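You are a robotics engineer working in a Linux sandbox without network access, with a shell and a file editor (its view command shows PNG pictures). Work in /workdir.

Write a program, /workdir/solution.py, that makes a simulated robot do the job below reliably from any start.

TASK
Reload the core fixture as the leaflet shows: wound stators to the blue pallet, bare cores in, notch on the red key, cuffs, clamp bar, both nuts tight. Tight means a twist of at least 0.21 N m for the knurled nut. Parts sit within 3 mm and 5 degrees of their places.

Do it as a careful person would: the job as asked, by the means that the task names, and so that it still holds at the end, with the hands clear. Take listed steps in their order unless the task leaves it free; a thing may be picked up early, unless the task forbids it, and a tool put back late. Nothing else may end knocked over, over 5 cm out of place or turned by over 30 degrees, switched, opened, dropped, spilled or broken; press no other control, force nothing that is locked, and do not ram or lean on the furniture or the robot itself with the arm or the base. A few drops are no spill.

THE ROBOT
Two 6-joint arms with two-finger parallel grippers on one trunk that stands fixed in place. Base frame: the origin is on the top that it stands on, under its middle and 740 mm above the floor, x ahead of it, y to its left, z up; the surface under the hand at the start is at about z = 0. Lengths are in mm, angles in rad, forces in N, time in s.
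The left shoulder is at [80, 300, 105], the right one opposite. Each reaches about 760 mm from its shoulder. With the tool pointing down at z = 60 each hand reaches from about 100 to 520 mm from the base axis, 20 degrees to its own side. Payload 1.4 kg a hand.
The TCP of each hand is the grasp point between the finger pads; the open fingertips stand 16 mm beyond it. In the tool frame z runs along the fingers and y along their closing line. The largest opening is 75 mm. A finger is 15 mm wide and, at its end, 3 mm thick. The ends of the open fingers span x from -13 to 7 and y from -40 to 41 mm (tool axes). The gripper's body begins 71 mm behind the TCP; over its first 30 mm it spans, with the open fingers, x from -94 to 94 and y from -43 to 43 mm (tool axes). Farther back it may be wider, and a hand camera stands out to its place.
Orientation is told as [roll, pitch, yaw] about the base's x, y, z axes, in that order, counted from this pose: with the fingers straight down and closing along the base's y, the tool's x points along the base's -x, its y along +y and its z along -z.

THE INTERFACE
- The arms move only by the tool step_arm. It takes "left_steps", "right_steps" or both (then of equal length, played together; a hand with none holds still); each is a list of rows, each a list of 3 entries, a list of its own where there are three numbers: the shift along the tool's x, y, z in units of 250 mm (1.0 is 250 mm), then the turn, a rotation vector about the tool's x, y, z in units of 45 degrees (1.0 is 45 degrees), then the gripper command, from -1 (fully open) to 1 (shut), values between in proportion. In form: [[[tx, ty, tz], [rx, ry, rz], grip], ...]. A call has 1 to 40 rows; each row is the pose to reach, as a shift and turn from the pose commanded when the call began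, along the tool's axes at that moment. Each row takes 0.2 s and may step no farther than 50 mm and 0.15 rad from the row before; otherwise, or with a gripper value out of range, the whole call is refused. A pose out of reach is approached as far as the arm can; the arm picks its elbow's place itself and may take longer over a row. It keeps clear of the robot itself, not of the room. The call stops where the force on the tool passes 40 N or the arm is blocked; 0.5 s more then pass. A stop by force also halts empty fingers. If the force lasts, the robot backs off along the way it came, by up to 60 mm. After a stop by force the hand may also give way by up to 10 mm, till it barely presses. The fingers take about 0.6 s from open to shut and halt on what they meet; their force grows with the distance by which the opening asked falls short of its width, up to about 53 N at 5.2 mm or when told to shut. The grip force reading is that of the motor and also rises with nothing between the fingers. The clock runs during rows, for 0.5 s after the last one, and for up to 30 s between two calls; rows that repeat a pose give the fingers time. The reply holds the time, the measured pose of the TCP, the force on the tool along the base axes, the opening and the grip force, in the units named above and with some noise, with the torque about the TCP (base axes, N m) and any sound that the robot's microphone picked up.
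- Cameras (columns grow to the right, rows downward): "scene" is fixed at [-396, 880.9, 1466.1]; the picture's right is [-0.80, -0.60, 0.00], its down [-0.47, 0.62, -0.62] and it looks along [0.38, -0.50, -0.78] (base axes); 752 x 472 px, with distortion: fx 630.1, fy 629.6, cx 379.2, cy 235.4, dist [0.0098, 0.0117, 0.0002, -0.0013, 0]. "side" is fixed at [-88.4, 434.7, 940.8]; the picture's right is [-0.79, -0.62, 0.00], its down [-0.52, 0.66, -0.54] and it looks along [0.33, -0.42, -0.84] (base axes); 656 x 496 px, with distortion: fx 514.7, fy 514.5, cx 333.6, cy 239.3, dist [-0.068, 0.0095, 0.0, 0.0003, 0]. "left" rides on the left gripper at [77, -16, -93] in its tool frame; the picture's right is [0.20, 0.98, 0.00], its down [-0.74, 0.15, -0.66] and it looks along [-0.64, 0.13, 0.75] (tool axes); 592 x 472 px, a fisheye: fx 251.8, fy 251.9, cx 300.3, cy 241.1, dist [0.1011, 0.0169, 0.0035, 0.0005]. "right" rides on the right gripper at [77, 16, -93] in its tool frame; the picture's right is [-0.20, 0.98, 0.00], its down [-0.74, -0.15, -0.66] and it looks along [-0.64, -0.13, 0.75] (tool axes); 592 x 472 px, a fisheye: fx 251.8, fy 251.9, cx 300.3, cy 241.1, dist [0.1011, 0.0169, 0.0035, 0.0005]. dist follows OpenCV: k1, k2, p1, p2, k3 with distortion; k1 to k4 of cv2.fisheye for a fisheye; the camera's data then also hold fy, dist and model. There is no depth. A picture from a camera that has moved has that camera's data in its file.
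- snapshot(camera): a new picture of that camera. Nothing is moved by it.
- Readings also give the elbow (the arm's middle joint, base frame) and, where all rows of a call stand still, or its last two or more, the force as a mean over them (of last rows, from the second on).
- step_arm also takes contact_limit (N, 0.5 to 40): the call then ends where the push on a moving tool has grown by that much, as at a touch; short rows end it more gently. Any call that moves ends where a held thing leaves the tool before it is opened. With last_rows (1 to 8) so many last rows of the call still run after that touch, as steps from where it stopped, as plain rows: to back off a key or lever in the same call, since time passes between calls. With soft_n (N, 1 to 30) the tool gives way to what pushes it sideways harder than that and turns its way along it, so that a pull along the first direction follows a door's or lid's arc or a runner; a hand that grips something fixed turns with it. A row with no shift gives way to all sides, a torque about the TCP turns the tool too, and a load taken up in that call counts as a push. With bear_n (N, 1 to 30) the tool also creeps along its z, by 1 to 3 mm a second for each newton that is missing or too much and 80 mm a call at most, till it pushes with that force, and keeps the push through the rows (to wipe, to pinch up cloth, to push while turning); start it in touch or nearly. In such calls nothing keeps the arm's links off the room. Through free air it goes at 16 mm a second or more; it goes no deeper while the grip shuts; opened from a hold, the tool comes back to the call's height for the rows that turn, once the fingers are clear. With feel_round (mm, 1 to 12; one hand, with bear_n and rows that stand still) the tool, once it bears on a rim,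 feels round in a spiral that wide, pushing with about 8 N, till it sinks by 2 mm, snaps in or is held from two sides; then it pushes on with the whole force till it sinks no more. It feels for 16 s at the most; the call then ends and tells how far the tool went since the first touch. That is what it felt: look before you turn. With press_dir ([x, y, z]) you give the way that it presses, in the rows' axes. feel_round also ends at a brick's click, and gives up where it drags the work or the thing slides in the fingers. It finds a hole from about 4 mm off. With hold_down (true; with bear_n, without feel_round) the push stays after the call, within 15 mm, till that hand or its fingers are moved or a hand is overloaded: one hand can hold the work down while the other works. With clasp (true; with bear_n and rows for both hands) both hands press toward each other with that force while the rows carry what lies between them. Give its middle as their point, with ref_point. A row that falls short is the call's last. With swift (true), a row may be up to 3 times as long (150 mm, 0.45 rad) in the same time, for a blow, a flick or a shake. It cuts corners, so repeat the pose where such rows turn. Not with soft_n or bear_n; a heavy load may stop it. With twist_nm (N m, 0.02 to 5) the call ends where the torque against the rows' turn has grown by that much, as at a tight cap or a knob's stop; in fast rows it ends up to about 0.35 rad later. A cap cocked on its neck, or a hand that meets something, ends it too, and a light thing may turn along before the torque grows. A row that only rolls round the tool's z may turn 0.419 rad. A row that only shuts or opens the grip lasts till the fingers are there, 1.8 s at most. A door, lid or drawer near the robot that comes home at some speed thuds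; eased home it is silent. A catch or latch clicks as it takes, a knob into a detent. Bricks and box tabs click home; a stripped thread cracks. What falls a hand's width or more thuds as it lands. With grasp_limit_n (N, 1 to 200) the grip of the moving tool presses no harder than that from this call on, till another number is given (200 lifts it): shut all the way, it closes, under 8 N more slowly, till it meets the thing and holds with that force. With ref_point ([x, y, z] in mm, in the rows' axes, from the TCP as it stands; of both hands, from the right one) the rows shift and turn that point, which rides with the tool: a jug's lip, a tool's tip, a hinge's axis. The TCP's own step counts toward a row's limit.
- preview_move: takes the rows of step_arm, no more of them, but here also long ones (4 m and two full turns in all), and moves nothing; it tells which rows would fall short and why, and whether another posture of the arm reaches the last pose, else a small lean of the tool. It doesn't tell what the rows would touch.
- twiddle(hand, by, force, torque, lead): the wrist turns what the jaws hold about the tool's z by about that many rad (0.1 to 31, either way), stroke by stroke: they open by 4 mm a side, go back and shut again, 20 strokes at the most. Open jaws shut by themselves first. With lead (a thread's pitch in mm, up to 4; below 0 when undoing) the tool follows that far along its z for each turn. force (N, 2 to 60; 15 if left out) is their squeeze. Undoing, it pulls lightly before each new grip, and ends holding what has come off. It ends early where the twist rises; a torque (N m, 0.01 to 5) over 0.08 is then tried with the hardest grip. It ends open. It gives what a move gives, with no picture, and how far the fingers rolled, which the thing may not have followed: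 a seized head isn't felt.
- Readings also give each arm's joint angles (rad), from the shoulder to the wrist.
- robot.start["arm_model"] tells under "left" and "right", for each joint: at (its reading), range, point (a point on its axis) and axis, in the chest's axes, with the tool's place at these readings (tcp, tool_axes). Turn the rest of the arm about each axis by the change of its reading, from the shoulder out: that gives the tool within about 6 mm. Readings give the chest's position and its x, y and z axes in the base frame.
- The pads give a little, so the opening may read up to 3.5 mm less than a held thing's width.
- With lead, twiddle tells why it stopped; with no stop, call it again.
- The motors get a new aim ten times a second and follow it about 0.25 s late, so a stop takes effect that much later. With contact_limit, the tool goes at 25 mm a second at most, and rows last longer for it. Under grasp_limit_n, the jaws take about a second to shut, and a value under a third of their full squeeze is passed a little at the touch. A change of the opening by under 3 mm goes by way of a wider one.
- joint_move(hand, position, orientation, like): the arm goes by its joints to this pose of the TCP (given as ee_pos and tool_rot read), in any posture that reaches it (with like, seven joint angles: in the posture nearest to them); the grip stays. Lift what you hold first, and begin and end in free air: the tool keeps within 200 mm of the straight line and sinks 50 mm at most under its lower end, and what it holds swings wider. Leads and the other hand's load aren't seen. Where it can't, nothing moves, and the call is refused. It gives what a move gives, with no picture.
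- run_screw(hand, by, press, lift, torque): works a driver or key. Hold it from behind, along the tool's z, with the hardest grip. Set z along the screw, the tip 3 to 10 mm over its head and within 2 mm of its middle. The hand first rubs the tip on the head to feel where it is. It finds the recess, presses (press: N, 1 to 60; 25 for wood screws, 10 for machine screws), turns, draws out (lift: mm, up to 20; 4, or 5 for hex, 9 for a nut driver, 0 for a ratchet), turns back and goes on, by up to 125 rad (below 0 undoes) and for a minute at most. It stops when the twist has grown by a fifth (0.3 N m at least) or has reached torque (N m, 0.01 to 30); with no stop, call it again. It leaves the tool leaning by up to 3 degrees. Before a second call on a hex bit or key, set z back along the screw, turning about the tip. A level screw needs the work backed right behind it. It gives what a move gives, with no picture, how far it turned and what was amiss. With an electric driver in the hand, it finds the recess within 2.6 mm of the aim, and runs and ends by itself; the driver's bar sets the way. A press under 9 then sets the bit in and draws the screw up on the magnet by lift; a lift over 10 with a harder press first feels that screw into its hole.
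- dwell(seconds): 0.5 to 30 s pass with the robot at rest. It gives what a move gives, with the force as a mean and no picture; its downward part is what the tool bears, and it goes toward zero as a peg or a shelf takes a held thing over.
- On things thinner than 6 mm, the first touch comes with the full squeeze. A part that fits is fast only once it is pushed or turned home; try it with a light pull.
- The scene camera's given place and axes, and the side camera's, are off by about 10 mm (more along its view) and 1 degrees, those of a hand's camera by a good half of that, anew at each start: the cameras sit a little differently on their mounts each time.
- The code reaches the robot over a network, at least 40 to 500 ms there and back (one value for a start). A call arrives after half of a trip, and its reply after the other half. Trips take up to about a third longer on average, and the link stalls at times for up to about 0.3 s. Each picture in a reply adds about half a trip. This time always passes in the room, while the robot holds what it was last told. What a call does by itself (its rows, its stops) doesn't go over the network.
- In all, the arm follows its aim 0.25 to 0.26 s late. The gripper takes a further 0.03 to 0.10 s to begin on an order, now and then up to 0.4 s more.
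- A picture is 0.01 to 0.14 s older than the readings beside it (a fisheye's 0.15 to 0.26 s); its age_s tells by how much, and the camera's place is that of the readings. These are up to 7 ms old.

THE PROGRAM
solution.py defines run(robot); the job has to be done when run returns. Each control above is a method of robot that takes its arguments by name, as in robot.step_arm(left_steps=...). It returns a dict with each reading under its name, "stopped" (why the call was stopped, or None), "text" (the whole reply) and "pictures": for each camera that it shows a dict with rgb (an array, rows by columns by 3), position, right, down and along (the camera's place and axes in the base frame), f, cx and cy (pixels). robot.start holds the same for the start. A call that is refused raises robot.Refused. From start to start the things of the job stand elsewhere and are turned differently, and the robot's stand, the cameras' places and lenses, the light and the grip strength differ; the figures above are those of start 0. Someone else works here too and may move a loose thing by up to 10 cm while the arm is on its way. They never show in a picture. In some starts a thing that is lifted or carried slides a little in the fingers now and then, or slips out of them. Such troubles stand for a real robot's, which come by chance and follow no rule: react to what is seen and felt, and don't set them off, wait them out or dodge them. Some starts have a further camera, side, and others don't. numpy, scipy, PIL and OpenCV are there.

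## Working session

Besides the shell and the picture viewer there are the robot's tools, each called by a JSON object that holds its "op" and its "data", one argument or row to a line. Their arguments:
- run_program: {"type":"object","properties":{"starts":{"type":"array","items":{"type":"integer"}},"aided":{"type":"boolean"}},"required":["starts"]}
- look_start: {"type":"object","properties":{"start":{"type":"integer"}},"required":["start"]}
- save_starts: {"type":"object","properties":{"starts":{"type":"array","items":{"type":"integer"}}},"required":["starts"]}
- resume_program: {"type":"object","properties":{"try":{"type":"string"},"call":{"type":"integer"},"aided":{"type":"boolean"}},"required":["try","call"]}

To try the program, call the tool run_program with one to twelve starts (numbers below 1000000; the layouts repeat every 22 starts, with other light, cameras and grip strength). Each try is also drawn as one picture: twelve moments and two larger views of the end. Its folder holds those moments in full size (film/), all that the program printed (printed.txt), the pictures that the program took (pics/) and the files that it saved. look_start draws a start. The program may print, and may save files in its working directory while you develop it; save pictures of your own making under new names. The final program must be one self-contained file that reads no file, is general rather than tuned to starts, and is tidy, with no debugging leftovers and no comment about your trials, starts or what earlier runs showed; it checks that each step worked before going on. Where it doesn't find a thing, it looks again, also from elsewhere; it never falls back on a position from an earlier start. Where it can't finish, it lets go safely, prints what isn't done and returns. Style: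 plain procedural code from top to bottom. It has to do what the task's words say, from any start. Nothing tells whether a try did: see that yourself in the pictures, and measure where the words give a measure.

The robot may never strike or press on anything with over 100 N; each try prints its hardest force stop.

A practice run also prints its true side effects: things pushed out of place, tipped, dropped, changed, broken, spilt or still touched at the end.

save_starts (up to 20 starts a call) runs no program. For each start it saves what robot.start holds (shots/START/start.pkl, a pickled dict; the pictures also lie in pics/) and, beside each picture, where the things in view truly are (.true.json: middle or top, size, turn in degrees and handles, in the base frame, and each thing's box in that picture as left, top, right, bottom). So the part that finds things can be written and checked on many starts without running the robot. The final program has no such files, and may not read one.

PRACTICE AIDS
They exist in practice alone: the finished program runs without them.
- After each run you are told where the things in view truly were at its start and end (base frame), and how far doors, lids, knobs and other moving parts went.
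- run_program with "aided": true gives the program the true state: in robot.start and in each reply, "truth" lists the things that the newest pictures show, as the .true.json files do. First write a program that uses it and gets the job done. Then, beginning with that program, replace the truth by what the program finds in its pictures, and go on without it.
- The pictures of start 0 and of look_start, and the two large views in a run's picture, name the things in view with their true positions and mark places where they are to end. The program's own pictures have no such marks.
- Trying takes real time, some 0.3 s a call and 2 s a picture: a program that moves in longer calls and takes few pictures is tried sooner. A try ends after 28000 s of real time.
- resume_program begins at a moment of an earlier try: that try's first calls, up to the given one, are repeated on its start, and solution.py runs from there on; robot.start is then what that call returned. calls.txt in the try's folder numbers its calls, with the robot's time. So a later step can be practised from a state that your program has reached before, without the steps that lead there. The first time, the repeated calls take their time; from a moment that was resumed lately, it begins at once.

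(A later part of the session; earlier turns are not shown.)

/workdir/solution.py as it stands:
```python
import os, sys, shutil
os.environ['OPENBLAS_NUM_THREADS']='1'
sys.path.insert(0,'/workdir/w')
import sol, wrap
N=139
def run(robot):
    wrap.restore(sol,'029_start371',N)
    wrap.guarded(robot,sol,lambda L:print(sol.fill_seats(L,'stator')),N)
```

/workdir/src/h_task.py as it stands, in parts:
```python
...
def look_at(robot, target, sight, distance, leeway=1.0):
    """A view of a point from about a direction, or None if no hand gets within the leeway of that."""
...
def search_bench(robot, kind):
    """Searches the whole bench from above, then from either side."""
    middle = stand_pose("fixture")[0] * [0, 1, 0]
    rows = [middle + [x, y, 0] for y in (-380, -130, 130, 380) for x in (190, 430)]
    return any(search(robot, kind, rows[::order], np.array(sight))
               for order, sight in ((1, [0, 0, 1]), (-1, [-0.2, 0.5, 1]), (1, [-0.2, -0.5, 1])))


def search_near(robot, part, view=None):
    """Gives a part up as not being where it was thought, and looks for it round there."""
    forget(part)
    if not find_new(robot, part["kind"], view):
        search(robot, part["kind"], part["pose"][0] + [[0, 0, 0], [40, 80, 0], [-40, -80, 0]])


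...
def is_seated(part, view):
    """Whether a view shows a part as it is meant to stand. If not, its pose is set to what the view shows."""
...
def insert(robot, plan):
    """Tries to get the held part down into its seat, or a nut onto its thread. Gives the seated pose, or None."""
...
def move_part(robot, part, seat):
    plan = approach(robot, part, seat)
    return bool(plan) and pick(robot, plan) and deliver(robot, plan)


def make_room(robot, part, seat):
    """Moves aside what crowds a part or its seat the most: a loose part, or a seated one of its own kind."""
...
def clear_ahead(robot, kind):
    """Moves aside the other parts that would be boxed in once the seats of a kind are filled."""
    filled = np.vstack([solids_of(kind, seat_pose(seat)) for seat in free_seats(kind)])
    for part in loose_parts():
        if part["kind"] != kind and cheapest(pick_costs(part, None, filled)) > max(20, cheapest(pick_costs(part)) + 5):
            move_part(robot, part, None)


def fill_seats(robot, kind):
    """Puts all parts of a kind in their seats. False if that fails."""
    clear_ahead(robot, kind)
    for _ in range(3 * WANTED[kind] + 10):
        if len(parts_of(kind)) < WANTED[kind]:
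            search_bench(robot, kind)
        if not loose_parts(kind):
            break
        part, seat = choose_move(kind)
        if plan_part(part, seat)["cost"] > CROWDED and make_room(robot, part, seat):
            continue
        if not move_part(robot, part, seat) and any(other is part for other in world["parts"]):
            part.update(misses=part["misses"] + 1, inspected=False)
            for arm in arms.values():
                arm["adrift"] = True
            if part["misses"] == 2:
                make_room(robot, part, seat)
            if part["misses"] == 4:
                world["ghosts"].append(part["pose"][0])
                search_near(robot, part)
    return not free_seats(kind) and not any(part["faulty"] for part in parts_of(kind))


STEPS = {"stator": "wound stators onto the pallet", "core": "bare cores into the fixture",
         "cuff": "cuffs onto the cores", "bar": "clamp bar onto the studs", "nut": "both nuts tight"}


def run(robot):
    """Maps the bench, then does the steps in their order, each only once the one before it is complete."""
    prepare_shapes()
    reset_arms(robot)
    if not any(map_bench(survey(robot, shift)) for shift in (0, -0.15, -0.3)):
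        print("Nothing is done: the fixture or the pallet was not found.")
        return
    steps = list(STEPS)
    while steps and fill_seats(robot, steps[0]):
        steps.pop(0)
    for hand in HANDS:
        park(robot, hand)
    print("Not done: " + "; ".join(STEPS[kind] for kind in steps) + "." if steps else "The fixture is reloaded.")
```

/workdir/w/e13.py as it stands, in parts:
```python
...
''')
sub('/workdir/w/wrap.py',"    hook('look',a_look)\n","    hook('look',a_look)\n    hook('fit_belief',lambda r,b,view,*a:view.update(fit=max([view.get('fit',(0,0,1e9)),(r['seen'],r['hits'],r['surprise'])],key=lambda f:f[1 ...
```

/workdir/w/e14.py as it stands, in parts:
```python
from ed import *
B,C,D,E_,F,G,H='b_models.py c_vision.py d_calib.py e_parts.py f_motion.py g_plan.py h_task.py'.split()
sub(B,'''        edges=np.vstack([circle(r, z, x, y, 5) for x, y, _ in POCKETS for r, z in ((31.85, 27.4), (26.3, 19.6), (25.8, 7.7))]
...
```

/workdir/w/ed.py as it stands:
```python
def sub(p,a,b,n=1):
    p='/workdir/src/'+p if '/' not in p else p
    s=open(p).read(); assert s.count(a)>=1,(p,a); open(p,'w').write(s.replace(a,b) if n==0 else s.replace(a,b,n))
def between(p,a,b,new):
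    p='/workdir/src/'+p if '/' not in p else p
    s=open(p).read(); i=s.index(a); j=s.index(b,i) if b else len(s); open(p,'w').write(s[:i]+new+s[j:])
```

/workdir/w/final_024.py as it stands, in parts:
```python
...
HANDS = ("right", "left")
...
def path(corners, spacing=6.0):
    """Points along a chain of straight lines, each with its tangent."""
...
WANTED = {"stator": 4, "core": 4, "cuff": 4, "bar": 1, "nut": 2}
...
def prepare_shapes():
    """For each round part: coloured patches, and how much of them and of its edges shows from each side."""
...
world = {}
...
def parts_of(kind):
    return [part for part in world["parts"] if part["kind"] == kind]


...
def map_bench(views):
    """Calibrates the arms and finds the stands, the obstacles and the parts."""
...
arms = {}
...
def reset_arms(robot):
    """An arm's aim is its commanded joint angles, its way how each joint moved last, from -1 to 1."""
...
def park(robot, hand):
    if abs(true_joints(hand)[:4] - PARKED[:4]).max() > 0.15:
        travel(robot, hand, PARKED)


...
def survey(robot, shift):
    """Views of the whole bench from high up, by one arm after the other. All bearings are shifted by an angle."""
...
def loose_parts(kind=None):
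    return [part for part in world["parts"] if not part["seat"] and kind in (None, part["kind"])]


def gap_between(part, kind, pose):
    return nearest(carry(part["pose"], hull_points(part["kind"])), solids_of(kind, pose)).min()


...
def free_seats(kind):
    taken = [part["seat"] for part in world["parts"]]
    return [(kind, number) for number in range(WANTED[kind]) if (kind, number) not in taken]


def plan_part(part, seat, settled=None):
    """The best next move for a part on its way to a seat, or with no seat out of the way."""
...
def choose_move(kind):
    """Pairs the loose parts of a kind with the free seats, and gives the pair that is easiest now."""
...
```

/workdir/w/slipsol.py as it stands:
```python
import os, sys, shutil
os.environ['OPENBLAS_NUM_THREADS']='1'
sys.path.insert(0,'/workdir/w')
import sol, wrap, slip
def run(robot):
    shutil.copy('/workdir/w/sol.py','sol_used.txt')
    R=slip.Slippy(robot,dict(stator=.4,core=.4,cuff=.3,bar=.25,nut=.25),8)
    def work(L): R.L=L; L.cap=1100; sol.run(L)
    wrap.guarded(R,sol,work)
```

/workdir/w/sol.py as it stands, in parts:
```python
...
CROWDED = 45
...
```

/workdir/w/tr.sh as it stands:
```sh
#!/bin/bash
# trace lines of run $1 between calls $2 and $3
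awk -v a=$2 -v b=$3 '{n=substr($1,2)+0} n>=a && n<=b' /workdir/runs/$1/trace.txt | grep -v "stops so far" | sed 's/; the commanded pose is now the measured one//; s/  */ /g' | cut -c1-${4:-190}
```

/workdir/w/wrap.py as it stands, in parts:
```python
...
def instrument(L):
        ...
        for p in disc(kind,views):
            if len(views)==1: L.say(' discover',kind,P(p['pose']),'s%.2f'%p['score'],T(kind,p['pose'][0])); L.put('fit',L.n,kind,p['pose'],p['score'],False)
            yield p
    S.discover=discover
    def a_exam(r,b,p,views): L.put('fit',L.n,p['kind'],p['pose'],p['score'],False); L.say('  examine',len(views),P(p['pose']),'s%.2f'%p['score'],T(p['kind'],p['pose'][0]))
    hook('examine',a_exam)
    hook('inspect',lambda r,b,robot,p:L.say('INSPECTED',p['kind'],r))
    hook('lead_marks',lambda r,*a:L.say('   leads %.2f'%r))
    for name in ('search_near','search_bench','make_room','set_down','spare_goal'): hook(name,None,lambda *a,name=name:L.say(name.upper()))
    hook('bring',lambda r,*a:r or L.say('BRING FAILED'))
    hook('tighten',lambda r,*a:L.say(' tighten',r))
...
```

```bash
cd /workdir/w; cp final_024.py ../solution.py; cat > /tmp/e.py <<'EOF'
import sys; sys.path.insert(0,'/workdir/w')
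from ed import *
between('h_task.py','def fill_seats(',None,'''def fill_seats(robot, kind):
    """Puts all parts of a kind in their seats, as far as it can. True if no move went wrong on the way."""
    smooth = True
    clear_ahead(robot, kind)
    for _ in range(3 * WANTED[kind] + 10):
        if len(parts_of(kind)) < WANTED[kind]:
            search_bench(robot, kind)
        if not loose_parts(kind):
            break
        part, seat = choose_move(kind)
        if plan_part(part, seat)["cost"] > CROWDED and make_room(robot, part, seat) or move_part(robot, part, seat):
            continue
        smooth = False
        if any(other is part for other in world["parts"]):
            part.update(misses=part["misses"] + 1, inspected=False)
            for arm in arms.values():
                arm["adrift"] = True
            if part["misses"] == 2:
                make_room(robot, part, seat)
            if part["misses"] == 4:
                world["ghosts"].append(part["pose"][0])
                search_near(robot, part)
    return smooth


def recheck(robot):
    """Looks again at the seated parts that nothing covers. One that has been knocked counts as loose again."""
    for part in world["parts"]:
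        kind, pose = part["kind"], part["pose"]
        higher = [other for other in world["parts"] if other["pose"][0][2] > pose[0][2] + 5]
        if part["seat"] and kind != "nut" and all(gap_between(other, kind, pose) > 4 for other in higher):
            views = (look_at(robot, pose[0], np.array([-0.4, aside, 1]), 160) for aside in (0.3, -0.3))
            if not any(view and is_seated(part, view) for view in views):
                part["seat"] = None


STEPS = {"stator": "wound stators onto the pallet", "core": "bare cores into the fixture",
         "cuff": "cuffs onto the cores", "bar": "clamp bar onto the studs", "nut": "both nuts tight"}


def open_steps():
    return [kind for kind in STEPS if free_seats(kind) or any(part["faulty"] for part in parts_of(kind))]


def run(robot):
    """Maps the bench, then does the steps in their order, each only once the ones before it are complete."""
    prepare_shapes()
    reset_arms(robot)
    if not any(map_bench(survey(robot, shift)) for shift in (0, -0.15, -0.3)):
        print("Nothing is done: the fixture or the pallet was not found.")
        return
    for _ in range(2 * len(STEPS)):
        kind = open_steps()[0]
        smooth = fill_seats(robot, kind)
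        if kind in open_steps():
            break
        if not smooth:
            recheck(robot)
        if not open_steps():
            break
    for hand in HANDS:
        park(robot, hand)
    left = "; ".join(STEPS[kind] for kind in open_steps())
    print(f"Not done: {left}." if left else "The fixture is reloaded.")
''')
sub('/workdir/w/wrap.py',"'set_down','spare_goal')","'set_down','spare_goal','recheck')")
EOF
python /tmp/e.py; python build.py; python fake.py 131 | tail -2
cat > fin.py <<'EOF'
"""final truth check of logged runs"""
import sys,glob,os,re,numpy as np,wrap
for d in sorted(glob.glob('/workdir/runs/%s*'%sys.argv[1])):
    t=open(d+'/trace.txt').read(); p=open(d+'/printed.txt').read().strip()[-70:]
    print(os.path.basename(d),'slips',re.findall(r'=====SLIP (\w+)',t),'real',t.count('STOPPED step_arm stopped in row') and len(re.findall('STOPPED.*left the tool',t)),'force',len(re.findall('STOPPED.*force',t)),'pickfail',t.count('PICK FAILED'),'notseated',t.count('NOT SEATED'),'|',t.strip().split('\n')[-1][:32],'|',p)
EOF
cp slipsol.py ../solution.py
```

```text
The fixture is reloaded.
3548 rows
```

{"op": "run_program", "data": {
  "starts": [376,377,378,379,380,381,382,383,384,385],
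  "aided": true
}}

```text
start 376: the program ran to its end; ended at 1679 s after 621 calls; force stops 0; side effects: none; picture: runs/031_start376/film.png
truly, at the start (base frame, mm): small wound stator middle [356.0, -210.0, 25.0], turned 99.0 degrees; small bare core middle [161.0, -123.0, 13.0], turned -179.0 degrees; nylon cuff middle [374.0, 79.0, 9.0], turned 82.0 degrees; small wound stator middle [245.0, -38.0, 43.0], turned -90.0 degrees; small bare core middle [283.0, 159.0, 17.0], turned 56.0 degrees; nylon cuff middle [348.0, -75.0, 9.0], turned 56.0 degrees; small wound stator middle [178.0, 147.0, 32.0], turned 12.0 degrees; small bare core middle [441.0, 176.0, 13.0], turned -103.0 degrees; nylon cuff middle [573.0, -303.0, 9.0], turned -119.0 degrees; small wound stator middle [337.0, -2.0, 28.0], turned -169.0 degrees; small bare core middle [155.0, 354.0, 13.0], turned 120.0 degrees; nylon cuff middle [334.0, -156.0, 9.0], turned -91.0 degrees; clamp bar middle [427.0, -74.0, 16.0], turned -90.0 degrees; knurled nut middle [124.0, -205.0, 9.0], turned 74.0 degrees; knurled nut middle [459.0, -449.0, 9.0], turned 103.0 degrees; mandrel nut middle [390.0, 445.0, 12.0], turned -90.0 degrees
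truly, at the end (base frame, mm): small wound stator middle [241.0, -316.0, 35.0], turned 47.0 degrees; small bare core middle [245.0, -206.0, 43.0], turned -90.0 degrees; nylon cuff middle [245.0, 46.0, 58.0], turned 37.0 degrees; small wound stator middle [319.0, -316.0, 35.0], turned -57.0 degrees; small bare core middle [245.0, 46.0, 43.0], turned -90.0 degrees; nylon cuff middle [788.0, -566.0, 14.0], turned -87.0 degrees; small wound stator middle [319.0, -394.0, 35.0], turned -118.0 degrees; small bare core middle [245.0, -122.0, 43.0], turned -90.0 degrees; nylon cuff middle [245.0, -122.0, 58.0], turned -167.0 degrees; small wound stator middle [241.0, -394.0, 35.0], turned 15.0 degrees; small bare core middle [245.0, -38.0, 43.0], turned -89.0 degrees; nylon cuff middle [245.0, -38.0, 58.0], turned 130.0 degrees; clamp bar middle [433.0, -73.0, 16.0], turned -90.0 degrees; knurled nut middle [124.0, -205.0, 9.0], turned 74.0 degrees; knurled nut middle [459.0, -449.0, 9.0], turned 103.0 degrees; blue pole middle [239.0, 473.0, 25.0], turned 180.0 degrees
Not done: cuffs onto the cores; clamp bar onto the studs; both nuts tight.

start 377: the program ran to its end; ended at 1465 s after 422 calls; force stops 0; side effects: none; picture: runs/031_start377/film.png
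truly, at the start (base frame, mm): small wound stator middle [297.0, 266.0, 29.0], turned -144.0 degrees; small bare core middle [429.0, 185.0, 13.0], turned 101.0 degrees; nylon cuff middle [325.0, 55.0, 9.0], turned -85.0 degrees; small wound stator middle [412.0, -292.0, 31.0], turned 82.0 degrees; small bare core middle [405.0, 280.0, 13.0], turned -5.0 degrees; nylon cuff middle [320.0, -103.0, 9.0], turned -107.0 degrees; small wound stator middle [325.0, 50.0, 42.0], turned -57.0 degrees; small bare core middle [168.0, 1.0, 13.0], turned -139.0 degrees; nylon cuff middle [177.0, -266.0, 9.0], turned -145.0 degrees; small wound stator middle [438.0, -417.0, 25.0], turned 167.0 degrees; small bare core middle [51.0, 118.0, 13.0], turned 55.0 degrees; nylon cuff middle [454.0, -309.0, 13.0], turned 37.0 degrees; clamp bar middle [448.0, -68.0, 16.0], turned -86.0 degrees; knurled nut middle [352.0, -24.0, 9.0], turned 128.0 degrees; knurled nut middle [362.0, -170.0, 9.0], turned 176.0 degrees; grey core tray middle [289.0, 210.0, 7.0], turned -90.0 degrees
truly, at the end (base frame, mm): small wound stator middle [319.0, -394.0, 35.0], turned -178.0 degrees; small bare core middle [245.0, 46.0, 43.0], turned -90.0 degrees; nylon cuff middle [325.0, 55.0, 9.0], turned -85.0 degrees; small wound stator middle [319.0, -316.0, 35.0], turned 78.0 degrees; small bare core middle [390.0, -2.0, 28.0], turned 5.0 degrees; nylon cuff middle [320.0, -103.0, 9.0], turned -107.0 degrees; small wound stator middle [241.0, -316.0, 35.0], turned 101.0 degrees; small bare core middle [245.0, -122.0, 43.0], turned -90.0 degrees; nylon cuff middle [177.0, -266.0, 9.0], turned -145.0 degrees; small wound stator middle [241.0, -394.0, 35.0], turned -125.0 degrees; small bare core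 middle [245.0, -38.0, 43.0], turned -89.0 degrees; nylon cuff middle [457.0, -310.0, 9.0], turned 36.0 degrees; clamp bar middle [448.0, -68.0, 16.0], turned -86.0 degrees; knurled nut middle [301.0, -13.0, 12.0], turned 72.0 degrees; knurled nut middle [362.0, -170.0, 9.0], turned 176.0 degrees; blue pole middle [239.0, 473.0, 25.0], turned 180.0 degrees
Not done: bare cores into the fixture; cuffs onto the cores; clamp bar onto the studs; both nuts tight.

start 378: the program ran to its end; ended at 2639 s after 848 calls; force stops 0; side effects: none; picture: runs/031_start378/film.png
truly, at the start (base frame, mm): small wound stator middle [101.0, -12.0, 25.0], turned -119.0 degrees; small bare core middle [347.0, 29.0, 13.0], turned 104.0 degrees; nylon cuff middle [444.0, 185.0, 9.0], turned 102.0 degrees; small wound stator middle [306.0, -93.0, 31.0], turned -174.0 degrees; small bare core middle [267.0, 170.0, 17.0], turned 178.0 degrees; nylon cuff middle [348.0, -44.0, 9.0], turned 17.0 degrees; small wound stator middle [403.0, -312.0, 25.0], turned -153.0 degrees; small bare core middle [69.0, 145.0, 13.0], turned 84.0 degrees; nylon cuff middle [128.0, -62.0, 9.0], turned 78.0 degrees; small wound stator middle [503.0, -352.0, 25.0], turned 65.0 degrees; small bare core middle [207.0, 339.0, 13.0], turned -15.0 degrees; nylon cuff middle [322.0, -186.0, 9.0], turned -108.0 degrees; clamp bar middle [446.0, -93.0, 16.0], turned -89.0 degrees; knurled nut middle [138.0, -219.0, 9.0], turned 120.0 degrees; knurled nut middle [379.0, -445.0, 9.0], turned 161.0 degrees; mandrel nut middle [390.0, 445.0, 12.0], turned -90.0 degrees
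truly, at the end (base frame, mm): small wound stator middle [241.0, -317.0, 35.0], turned 14.0 degrees; small bare core middle [245.0, -206.0, 43.0], turned -91.0 degrees; nylon cuff middle [244.0, 46.0, 57.0], turned 14.0 degrees; small wound stator middle [241.0, -394.0, 35.0], turned -27.0 degrees; small bare core middle [245.0, -122.0, 43.0], turned -90.0 degrees; nylon cuff middle [245.0, -38.0, 57.0], turned 29.0 degrees; small wound stator middle [319.0, -315.0, 35.0], turned -134.0 degrees; small bare core middle [245.0, 46.0, 43.0], turned -91.0 degrees; nylon cuff middle [245.0, -206.0, 57.0], turned -27.0 degrees; small wound stator middle [319.0, -394.0, 35.0], turned -131.0 degrees; small bare core middle [245.0, -38.0, 43.0], turned -90.0 degrees; nylon cuff middle [245.0, -122.0, 57.0], turned 133.0 degrees; clamp bar middle [245.0, -80.0, 82.0], turned -90.0 degrees; knurled nut middle [245.0, -164.0, 83.0], turned 57.0 degrees; knurled nut middle [245.0, 4.0, 83.0], turned -47.0 degrees; blue pole middle [239.0, 473.0, 25.0], turned 180.0 degrees
The fixture is reloaded.

start 379: the program ran to its end; ended at 531 s after 207 calls; force stops 0; side effects: none; picture: runs/031_start379/film.png
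truly, at the start (base frame, mm): small wound stator middle [163.0, 426.0, 25.0], turned -95.0 degrees; small bare core middle [133.0, 184.0, 13.0], turned 175.0 degrees; nylon cuff middle [358.0, 98.0, 9.0], turned -91.0 degrees; small wound stator middle [319.0, 319.0, 29.0], turned -116.0 degrees; small bare core middle [425.0, 434.0, 13.0], turned 160.0 degrees; nylon cuff middle [74.0, -77.0, 9.0], turned -8.0 degrees; small wound stator middle [435.0, -196.0, 25.0], turned 118.0 degrees; small bare core middle [280.0, 466.0, 13.0], turned 161.0 degrees; nylon cuff middle [316.0, -29.0, 9.0], turned 124.0 degrees; small wound stator middle [315.0, 65.0, 34.0], turned 15.0 degrees; small bare core middle [437.0, 266.0, 13.0], turned -69.0 degrees; nylon cuff middle [343.0, -115.0, 9.0], turned -96.0 degrees; clamp bar middle [438.0, 26.0, 16.0], turned -86.0 degrees; knurled nut middle [371.0, -286.0, 9.0], turned -71.0 degrees; knurled nut middle [524.0, -251.0, 9.0], turned -98.0 degrees; grey core tray middle [288.0, 300.0, 7.0], turned -90.0 degrees
truly, at the end (base frame, mm): small wound stator middle [319.0, -216.0, 35.0], turned 144.0 degrees; small bare core middle [133.0, 184.0, 13.0], turned 175.0 degrees; nylon cuff middle [358.0, 98.0, 9.0], turned -91.0 degrees; small wound stator middle [241.0, -216.0, 35.0], turned -64.0 degrees; small bare core middle [425.0, 434.0, 13.0], turned 160.0 degrees; nylon cuff middle [74.0, -77.0, 9.0], turned -8.0 degrees; small wound stator middle [241.0, -293.0, 35.0], turned 150.0 degrees; small bare core middle [280.0, 466.0, 13.0], turned 161.0 degrees; nylon cuff middle [316.0, -29.0, 9.0], turned 124.0 degrees; small wound stator middle [767.0, -550.0, 28.0], turned -156.0 degrees; small bare core middle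 [437.0, 266.0, 13.0], turned -69.0 degrees; nylon cuff middle [343.0, -115.0, 9.0], turned -96.0 degrees; clamp bar middle [438.0, 26.0, 16.0], turned -86.0 degrees; knurled nut middle [371.0, -286.0, 9.0], turned -71.0 degrees; knurled nut middle [524.0, -251.0, 9.0], turned -98.0 degrees; blue pole middle [239.0, 573.0, 25.0], turned 180.0 degrees
Not done: wound stators onto the pallet; bare cores into the fixture; cuffs onto the cores; clamp bar onto the studs; both nuts tight.

start 380: the program ran to its end; ended at 2313 s after 746 calls; force stops 0; side effects: none; picture: runs/031_start380/film.png
truly, at the start (base frame, mm): small wound stator middle [166.0, -3.0, 25.0], turned -146.0 degrees; small bare core middle [421.0, 315.0, 13.0], turned 172.0 degrees; nylon cuff middle [346.0, 97.0, 9.0], turned -148.0 degrees; small wound stator middle [297.0, -26.0, 38.0], turned -82.0 degrees; small bare core middle [405.0, 210.0, 13.0], turned -15.0 degrees; nylon cuff middle [316.0, 4.0, 11.0], turned -93.0 degrees; small wound stator middle [310.0, -117.0, 30.0], turned 101.0 degrees; small bare core middle [82.0, 90.0, 13.0], turned -4.0 degrees; nylon cuff middle [349.0, -183.0, 9.0], turned -28.0 degrees; small wound stator middle [420.0, -295.0, 25.0], turned -42.0 degrees; small bare core middle [250.0, 388.0, 13.0], turned -114.0 degrees; nylon cuff middle [258.0, -445.0, 9.0], turned 124.0 degrees; clamp bar middle [467.0, -36.0, 16.0], turned -85.0 degrees; knurled nut middle [609.0, -236.0, 9.0], turned -113.0 degrees; knurled nut middle [143.0, -118.0, 9.0], turned -62.0 degrees; grey core tray middle [233.0, 272.0, 7.0], turned -89.0 degrees
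truly, at the end (base frame, mm): small wound stator middle [241.0, -266.0, 35.0], turned 59.0 degrees; small bare core middle [245.0, -156.0, 43.0], turned -90.0 degrees; nylon cuff middle [245.0, 96.0, 57.0], turned -154.0 degrees; small wound stator middle [319.0, -344.0, 35.0], turned -34.0 degrees; small bare core middle [245.0, 96.0, 43.0], turned -90.0 degrees; nylon cuff middle [245.0, 12.0, 58.0], turned 173.0 degrees; small wound stator middle [319.0, -266.0, 35.0], turned 151.0 degrees; small bare core middle [245.0, -72.0, 43.0], turned 90.0 degrees; nylon cuff middle [245.0, -156.0, 58.0], turned -19.0 degrees; small wound stator middle [241.0, -344.0, 35.0], turned -34.0 degrees; small bare core middle [245.0, 12.0, 43.0], turned -90.0 degrees; nylon cuff middle [245.0, -73.0, 58.0], turned 144.0 degrees; clamp bar middle [245.0, -29.0, 82.0], turned -90.0 degrees; knurled nut middle [245.0, 54.0, 83.0], turned -14.0 degrees; knurled nut middle [447.0, -409.0, 14.0], turned -30.0 degrees; blue pole middle [239.0, 523.0, 25.0], turned 180.0 degrees
Not done: both nuts tight.

start 381: the program ran to its end; ended at 1259 s after 409 calls; force stops 0; side effects: none; picture: runs/031_start381/film.png
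truly, at the start (base frame, mm): small wound stator middle [274.0, 203.0, 25.0], turned 151.0 degrees; small bare core middle [92.0, -88.0, 13.0], turned -178.0 degrees; nylon cuff middle [334.0, -75.0, 9.0], turned -55.0 degrees; small wound stator middle [324.0, -206.0, 25.0], turned 15.0 degrees; small bare core middle [425.0, 50.0, 13.0], turned 97.0 degrees; nylon cuff middle [471.0, 164.0, 9.0], turned 112.0 degrees; small wound stator middle [444.0, -577.0, 28.0], turned -40.0 degrees; small bare core middle [229.0, 99.0, 17.0], turned 25.0 degrees; nylon cuff middle [350.0, -161.0, 13.0], turned -68.0 degrees; small wound stator middle [395.0, -112.0, 28.0], turned -140.0 degrees; small bare core middle [132.0, 131.0, 13.0], turned 155.0 degrees; nylon cuff middle [172.0, -370.0, 9.0], turned 69.0 degrees; clamp bar middle [456.0, -173.0, 16.0], turned -96.0 degrees; knurled nut middle [330.0, -325.0, 9.0], turned -86.0 degrees; knurled nut middle [434.0, -502.0, 9.0], turned -167.0 degrees; mandrel nut middle [390.0, 345.0, 12.0], turned -90.0 degrees
truly, at the end (base frame, mm): small wound stator middle [241.0, -494.0, 35.0], turned -60.0 degrees; small bare core middle [245.0, -138.0, 43.0], turned -89.0 degrees; nylon cuff middle [334.0, -75.0, 9.0], turned -55.0 degrees; small wound stator middle [319.0, -416.0, 35.0], turned -70.0 degrees; small bare core middle [245.0, -54.0, 43.0], turned -90.0 degrees; nylon cuff middle [471.0, 164.0, 9.0], turned 112.0 degrees; small wound stator middle [241.0, -416.0, 35.0], turned 158.0 degrees; small bare core middle [245.0, -306.0, 43.0], turned -89.0 degrees; nylon cuff middle [347.0, -146.0, 9.0], turned -71.0 degrees; small wound stator middle [319.0, -494.0, 35.0], turned 161.0 degrees; small bare core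 middle [277.0, 24.0, 32.0], turned 96.0 degrees; nylon cuff middle [277.0, -363.0, 18.0], turned 86.0 degrees; clamp bar middle [458.0, -174.0, 16.0], turned -96.0 degrees; knurled nut middle [330.0, -325.0, 9.0], turned -86.0 degrees; knurled nut middle [434.0, -502.0, 9.0], turned -167.0 degrees; red pole middle [239.0, 497.0, 25.0], turned 180.0 degrees
Not done: bare cores into the fixture; cuffs onto the cores; clamp bar onto the studs; both nuts tight.

start 382: the program ran to its end; ended at 1688 s after 508 calls; force stops 0; side effects: none; picture: runs/031_start382/film.png
truly, at the start (base frame, mm): small wound stator middle [160.0, 197.0, 25.0], turned -109.0 degrees; small bare core middle [435.0, 249.0, 13.0], turned 84.0 degrees; nylon cuff middle [335.0, 227.0, 9.0], turned -83.0 degrees; small wound stator middle [245.0, 162.0, 43.0], turned -90.0 degrees; small bare core middle [291.0, 344.0, 17.0], turned -121.0 degrees; nylon cuff middle [171.0, -13.0, 9.0], turned 110.0 degrees; small wound stator middle [323.0, 163.0, 34.0], turned 51.0 degrees; small bare core middle [189.0, 326.0, 13.0], turned -84.0 degrees; nylon cuff middle [377.0, 45.0, 9.0], turned -107.0 degrees; small wound stator middle [315.0, -44.0, 42.0], turned -28.0 degrees; small bare core middle [145.0, 459.0, 13.0], turned 47.0 degrees; nylon cuff middle [320.0, -44.0, 9.0], turned -79.0 degrees; clamp bar middle [475.0, 2.0, 16.0], turned -83.0 degrees; knurled nut middle [358.0, 155.0, 12.0], turned -82.0 degrees; knurled nut middle [432.0, -210.0, 9.0], turned -74.0 degrees; grey core tray middle [305.0, 396.0, 7.0], turned -87.0 degrees
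truly, at the end (base frame, mm): small wound stator middle [319.0, -116.0, 35.0], turned -10.0 degrees; small bare core middle [245.0, 246.0, 43.0], turned -90.0 degrees; nylon cuff middle [245.0, 245.0, 57.0], turned -21.0 degrees; small wound stator middle [241.0, -116.0, 35.0], turned -13.0 degrees; small bare core middle [245.0, -6.0, 43.0], turned 90.0 degrees; nylon cuff middle [245.0, -6.0, 57.0], turned 33.0 degrees; small wound stator middle [319.0, -194.0, 35.0], turned 51.0 degrees; small bare core middle [245.0, 162.0, 43.0], turned -90.0 degrees; nylon cuff middle [245.0, 162.0, 57.0], turned -89.0 degrees; small wound stator middle [241.0, -193.0, 35.0], turned 166.0 degrees; small bare core middle [245.0, 78.0, 43.0], turned -90.0 degrees; nylon cuff middle [245.0, 77.0, 57.0], turned -114.0 degrees; clamp bar middle [245.0, 120.0, 82.0], turned -90.0 degrees; knurled nut middle [245.0, 204.0, 83.0], turned 144.0 degrees; knurled nut middle [245.0, 36.0, 83.0], turned 105.0 degrees; grey core tray middle [305.0, 396.0, 7.0], turned -87.0 degrees
The fixture is reloaded.

start 383: the program ran to its end; ended at 2744 s after 919 calls; force stops 0; side effects: none; picture: runs/031_start383/film.png
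truly, at the start (base frame, mm): small wound stator middle [130.0, -4.0, 30.0], turned 105.0 degrees; small bare core middle [89.0, 468.0, 13.0], turned 142.0 degrees; nylon cuff middle [434.0, 374.0, 9.0], turned 140.0 degrees; small wound stator middle [298.0, -13.0, 25.0], turned 153.0 degrees; small bare core middle [454.0, 281.0, 13.0], turned -179.0 degrees; nylon cuff middle [284.0, 136.0, 9.0], turned 110.0 degrees; small wound stator middle [299.0, 292.0, 34.0], turned 135.0 degrees; small bare core middle [21.0, 127.0, 13.0], turned 107.0 degrees; nylon cuff middle [406.0, -266.0, 9.0], turned -43.0 degrees; small wound stator middle [378.0, -151.0, 25.0], turned -115.0 degrees; small bare core middle [180.0, 300.0, 17.0], turned 143.0 degrees; nylon cuff middle [107.0, 82.0, 9.0], turned -117.0 degrees; clamp bar middle [380.0, 70.0, 16.0], turned -90.0 degrees; knurled nut middle [132.0, -61.0, 9.0], turned 139.0 degrees; knurled nut middle [284.0, -90.0, 9.0], turned -44.0 degrees; grey core tray middle [236.0, 350.0, 7.0], turned -90.0 degrees
truly, at the end (base frame, mm): small wound stator middle [269.0, -244.0, 35.0], turned 89.0 degrees; small bare core middle [195.0, 196.0, 43.0], turned -90.0 degrees; nylon cuff middle [195.0, 196.0, 57.0], turned -23.0 degrees; small wound stator middle [191.0, -165.0, 35.0], turned 74.0 degrees; small bare core middle [195.0, 28.0, 43.0], turned -90.0 degrees; nylon cuff middle [195.0, 112.0, 57.0], turned 33.0 degrees; small wound stator middle [191.0, -244.0, 35.0], turned -39.0 degrees; small bare core middle [195.0, -56.0, 43.0], turned -90.0 degrees; nylon cuff middle [195.0, -56.0, 57.0], turned 6.0 degrees; small wound stator middle [269.0, -166.0, 35.0], turned 151.0 degrees; small bare core middle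 [195.0, 112.0, 43.0], turned -90.0 degrees; nylon cuff middle [195.0, 28.0, 57.0], turned -74.0 degrees; clamp bar middle [195.0, 70.0, 82.0], turned -90.0 degrees; knurled nut middle [195.0, 154.0, 83.0], turned -17.0 degrees; knurled nut middle [195.0, -14.0, 83.0], turned 6.0 degrees; blue pole middle [189.0, 623.0, 25.0], turned 180.0 degrees
The fixture is reloaded.

start 384: the program ran to its end; ended at 1581 s after 602 calls; force stops 0; side effects: none; picture: runs/031_start384/film.png
truly, at the start (base frame, mm): small wound stator middle [310.0, -80.0, 30.0], turned 100.0 degrees; small bare core middle [131.0, 188.0, 13.0], turned 119.0 degrees; nylon cuff middle [342.0, -173.0, 9.0], turned -78.0 degrees; small wound stator middle [147.0, 81.0, 25.0], turned 136.0 degrees; small bare core middle [245.0, 43.0, 17.0], turned -61.0 degrees; nylon cuff middle [465.0, 111.0, 9.0], turned -138.0 degrees; small wound stator middle [336.0, -280.0, 31.0], turned -12.0 degrees; small bare core middle [97.0, -101.0, 13.0], turned -63.0 degrees; nylon cuff middle [354.0, -324.0, 12.0], turned -64.0 degrees; small wound stator middle [379.0, -464.0, 29.0], turned 17.0 degrees; small bare core middle [144.0, -9.0, 13.0], turned -156.0 degrees; nylon cuff middle [164.0, -219.0, 9.0], turned -78.0 degrees; clamp bar middle [446.0, -193.0, 16.0], turned -88.0 degrees; knurled nut middle [424.0, -428.0, 9.0], turned -105.0 degrees; knurled nut middle [315.0, -240.0, 9.0], turned 8.0 degrees; mandrel nut middle [390.0, 345.0, 12.0], turned -90.0 degrees
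truly, at the end (base frame, mm): small wound stator middle [319.0, -493.0, 35.0], turned -33.0 degrees; small bare core middle [245.0, -222.0, 43.0], turned -89.0 degrees; nylon cuff middle [245.0, -222.0, 57.0], turned 99.0 degrees; small wound stator middle [241.0, -494.0, 35.0], turned -140.0 degrees; small bare core middle [245.0, -54.0, 43.0], turned -89.0 degrees; nylon cuff middle [245.0, -138.0, 57.0], turned 147.0 degrees; small wound stator middle [241.0, -416.0, 35.0], turned 148.0 degrees; small bare core middle [245.0, -306.0, 43.0], turned -89.0 degrees; nylon cuff middle [245.0, -55.0, 57.0], turned 25.0 degrees; small wound stator middle [319.0, -416.0, 35.0], turned -110.0 degrees; small bare core middle [245.0, -138.0, 43.0], turned -90.0 degrees; nylon cuff middle [246.0, -306.0, 57.0], turned -96.0 degrees; clamp bar middle [245.0, -180.0, 82.0], turned -90.0 degrees; knurled nut middle [245.0, -264.0, 83.0], turned -55.0 degrees; knurled nut middle [245.0, -96.0, 83.0], turned 86.0 degrees; red pole middle [239.0, 497.0, 25.0], turned 180.0 degrees
The fixture is reloaded.

start 385: the program ran to its end; ended at 1674 s after 582 calls; force stops 0; side effects: none; picture: runs/031_start385/film.png
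truly, at the start (base frame, mm): small wound stator middle [188.0, 514.0, 25.0], turned -3.0 degrees; small bare core middle [354.0, 472.0, 17.0], turned 113.0 degrees; nylon cuff middle [333.0, 232.0, 9.0], turned 34.0 degrees; small wound stator middle [339.0, 164.0, 25.0], turned -135.0 degrees; small bare core middle [433.0, 307.0, 13.0], turned 67.0 degrees; nylon cuff middle [154.0, 285.0, 9.0], turned 72.0 degrees; small wound stator middle [378.0, -10.0, 25.0], turned 10.0 degrees; small bare core middle [136.0, 186.0, 13.0], turned 161.0 degrees; nylon cuff middle [173.0, 90.0, 9.0], turned -144.0 degrees; small wound stator middle [156.0, -27.0, 25.0], turned 112.0 degrees; small bare core middle [256.0, 432.0, 17.0], turned 67.0 degrees; nylon cuff middle [349.0, -57.0, 9.0], turned -143.0 degrees; clamp bar middle [469.0, 72.0, 16.0], turned -93.0 degrees; knurled nut middle [427.0, -249.0, 9.0], turned -20.0 degrees; knurled nut middle [573.0, -110.0, 9.0], turned -111.0 degrees; grey core tray middle [312.0, 449.0, 7.0], turned -91.0 degrees
truly, at the end (base frame, mm): small wound stator middle [241.0, -116.0, 35.0], turned 43.0 degrees; small bare core middle [245.0, -6.0, 43.0], turned -90.0 degrees; nylon cuff middle [245.0, 245.0, 57.0], turned 22.0 degrees; small wound stator middle [319.0, -116.0, 35.0], turned -35.0 degrees; small bare core middle [245.0, 78.0, 43.0], turned -90.0 degrees; nylon cuff middle [245.0, 161.0, 57.0], turned 116.0 degrees; small wound stator middle [241.0, -194.0, 35.0], turned 120.0 degrees; small bare core middle [245.0, 246.0, 43.0], turned -90.0 degrees; nylon cuff middle [245.0, 78.0, 57.0], turned 83.0 degrees; small wound stator middle [319.0, -194.0, 35.0], turned 128.0 degrees; small bare core middle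 [245.0, 162.0, 43.0], turned -90.0 degrees; nylon cuff middle [245.0, -7.0, 57.0], turned -127.0 degrees; clamp bar middle [245.0, 120.0, 82.0], turned -90.0 degrees; knurled nut middle [245.0, 36.0, 83.0], turned 146.0 degrees; knurled nut middle [245.0, 204.0, 83.0], turned -103.0 degrees; grey core tray middle [312.0, 449.0, 7.0], turned -91.0 degrees
The fixture is reloaded.
```

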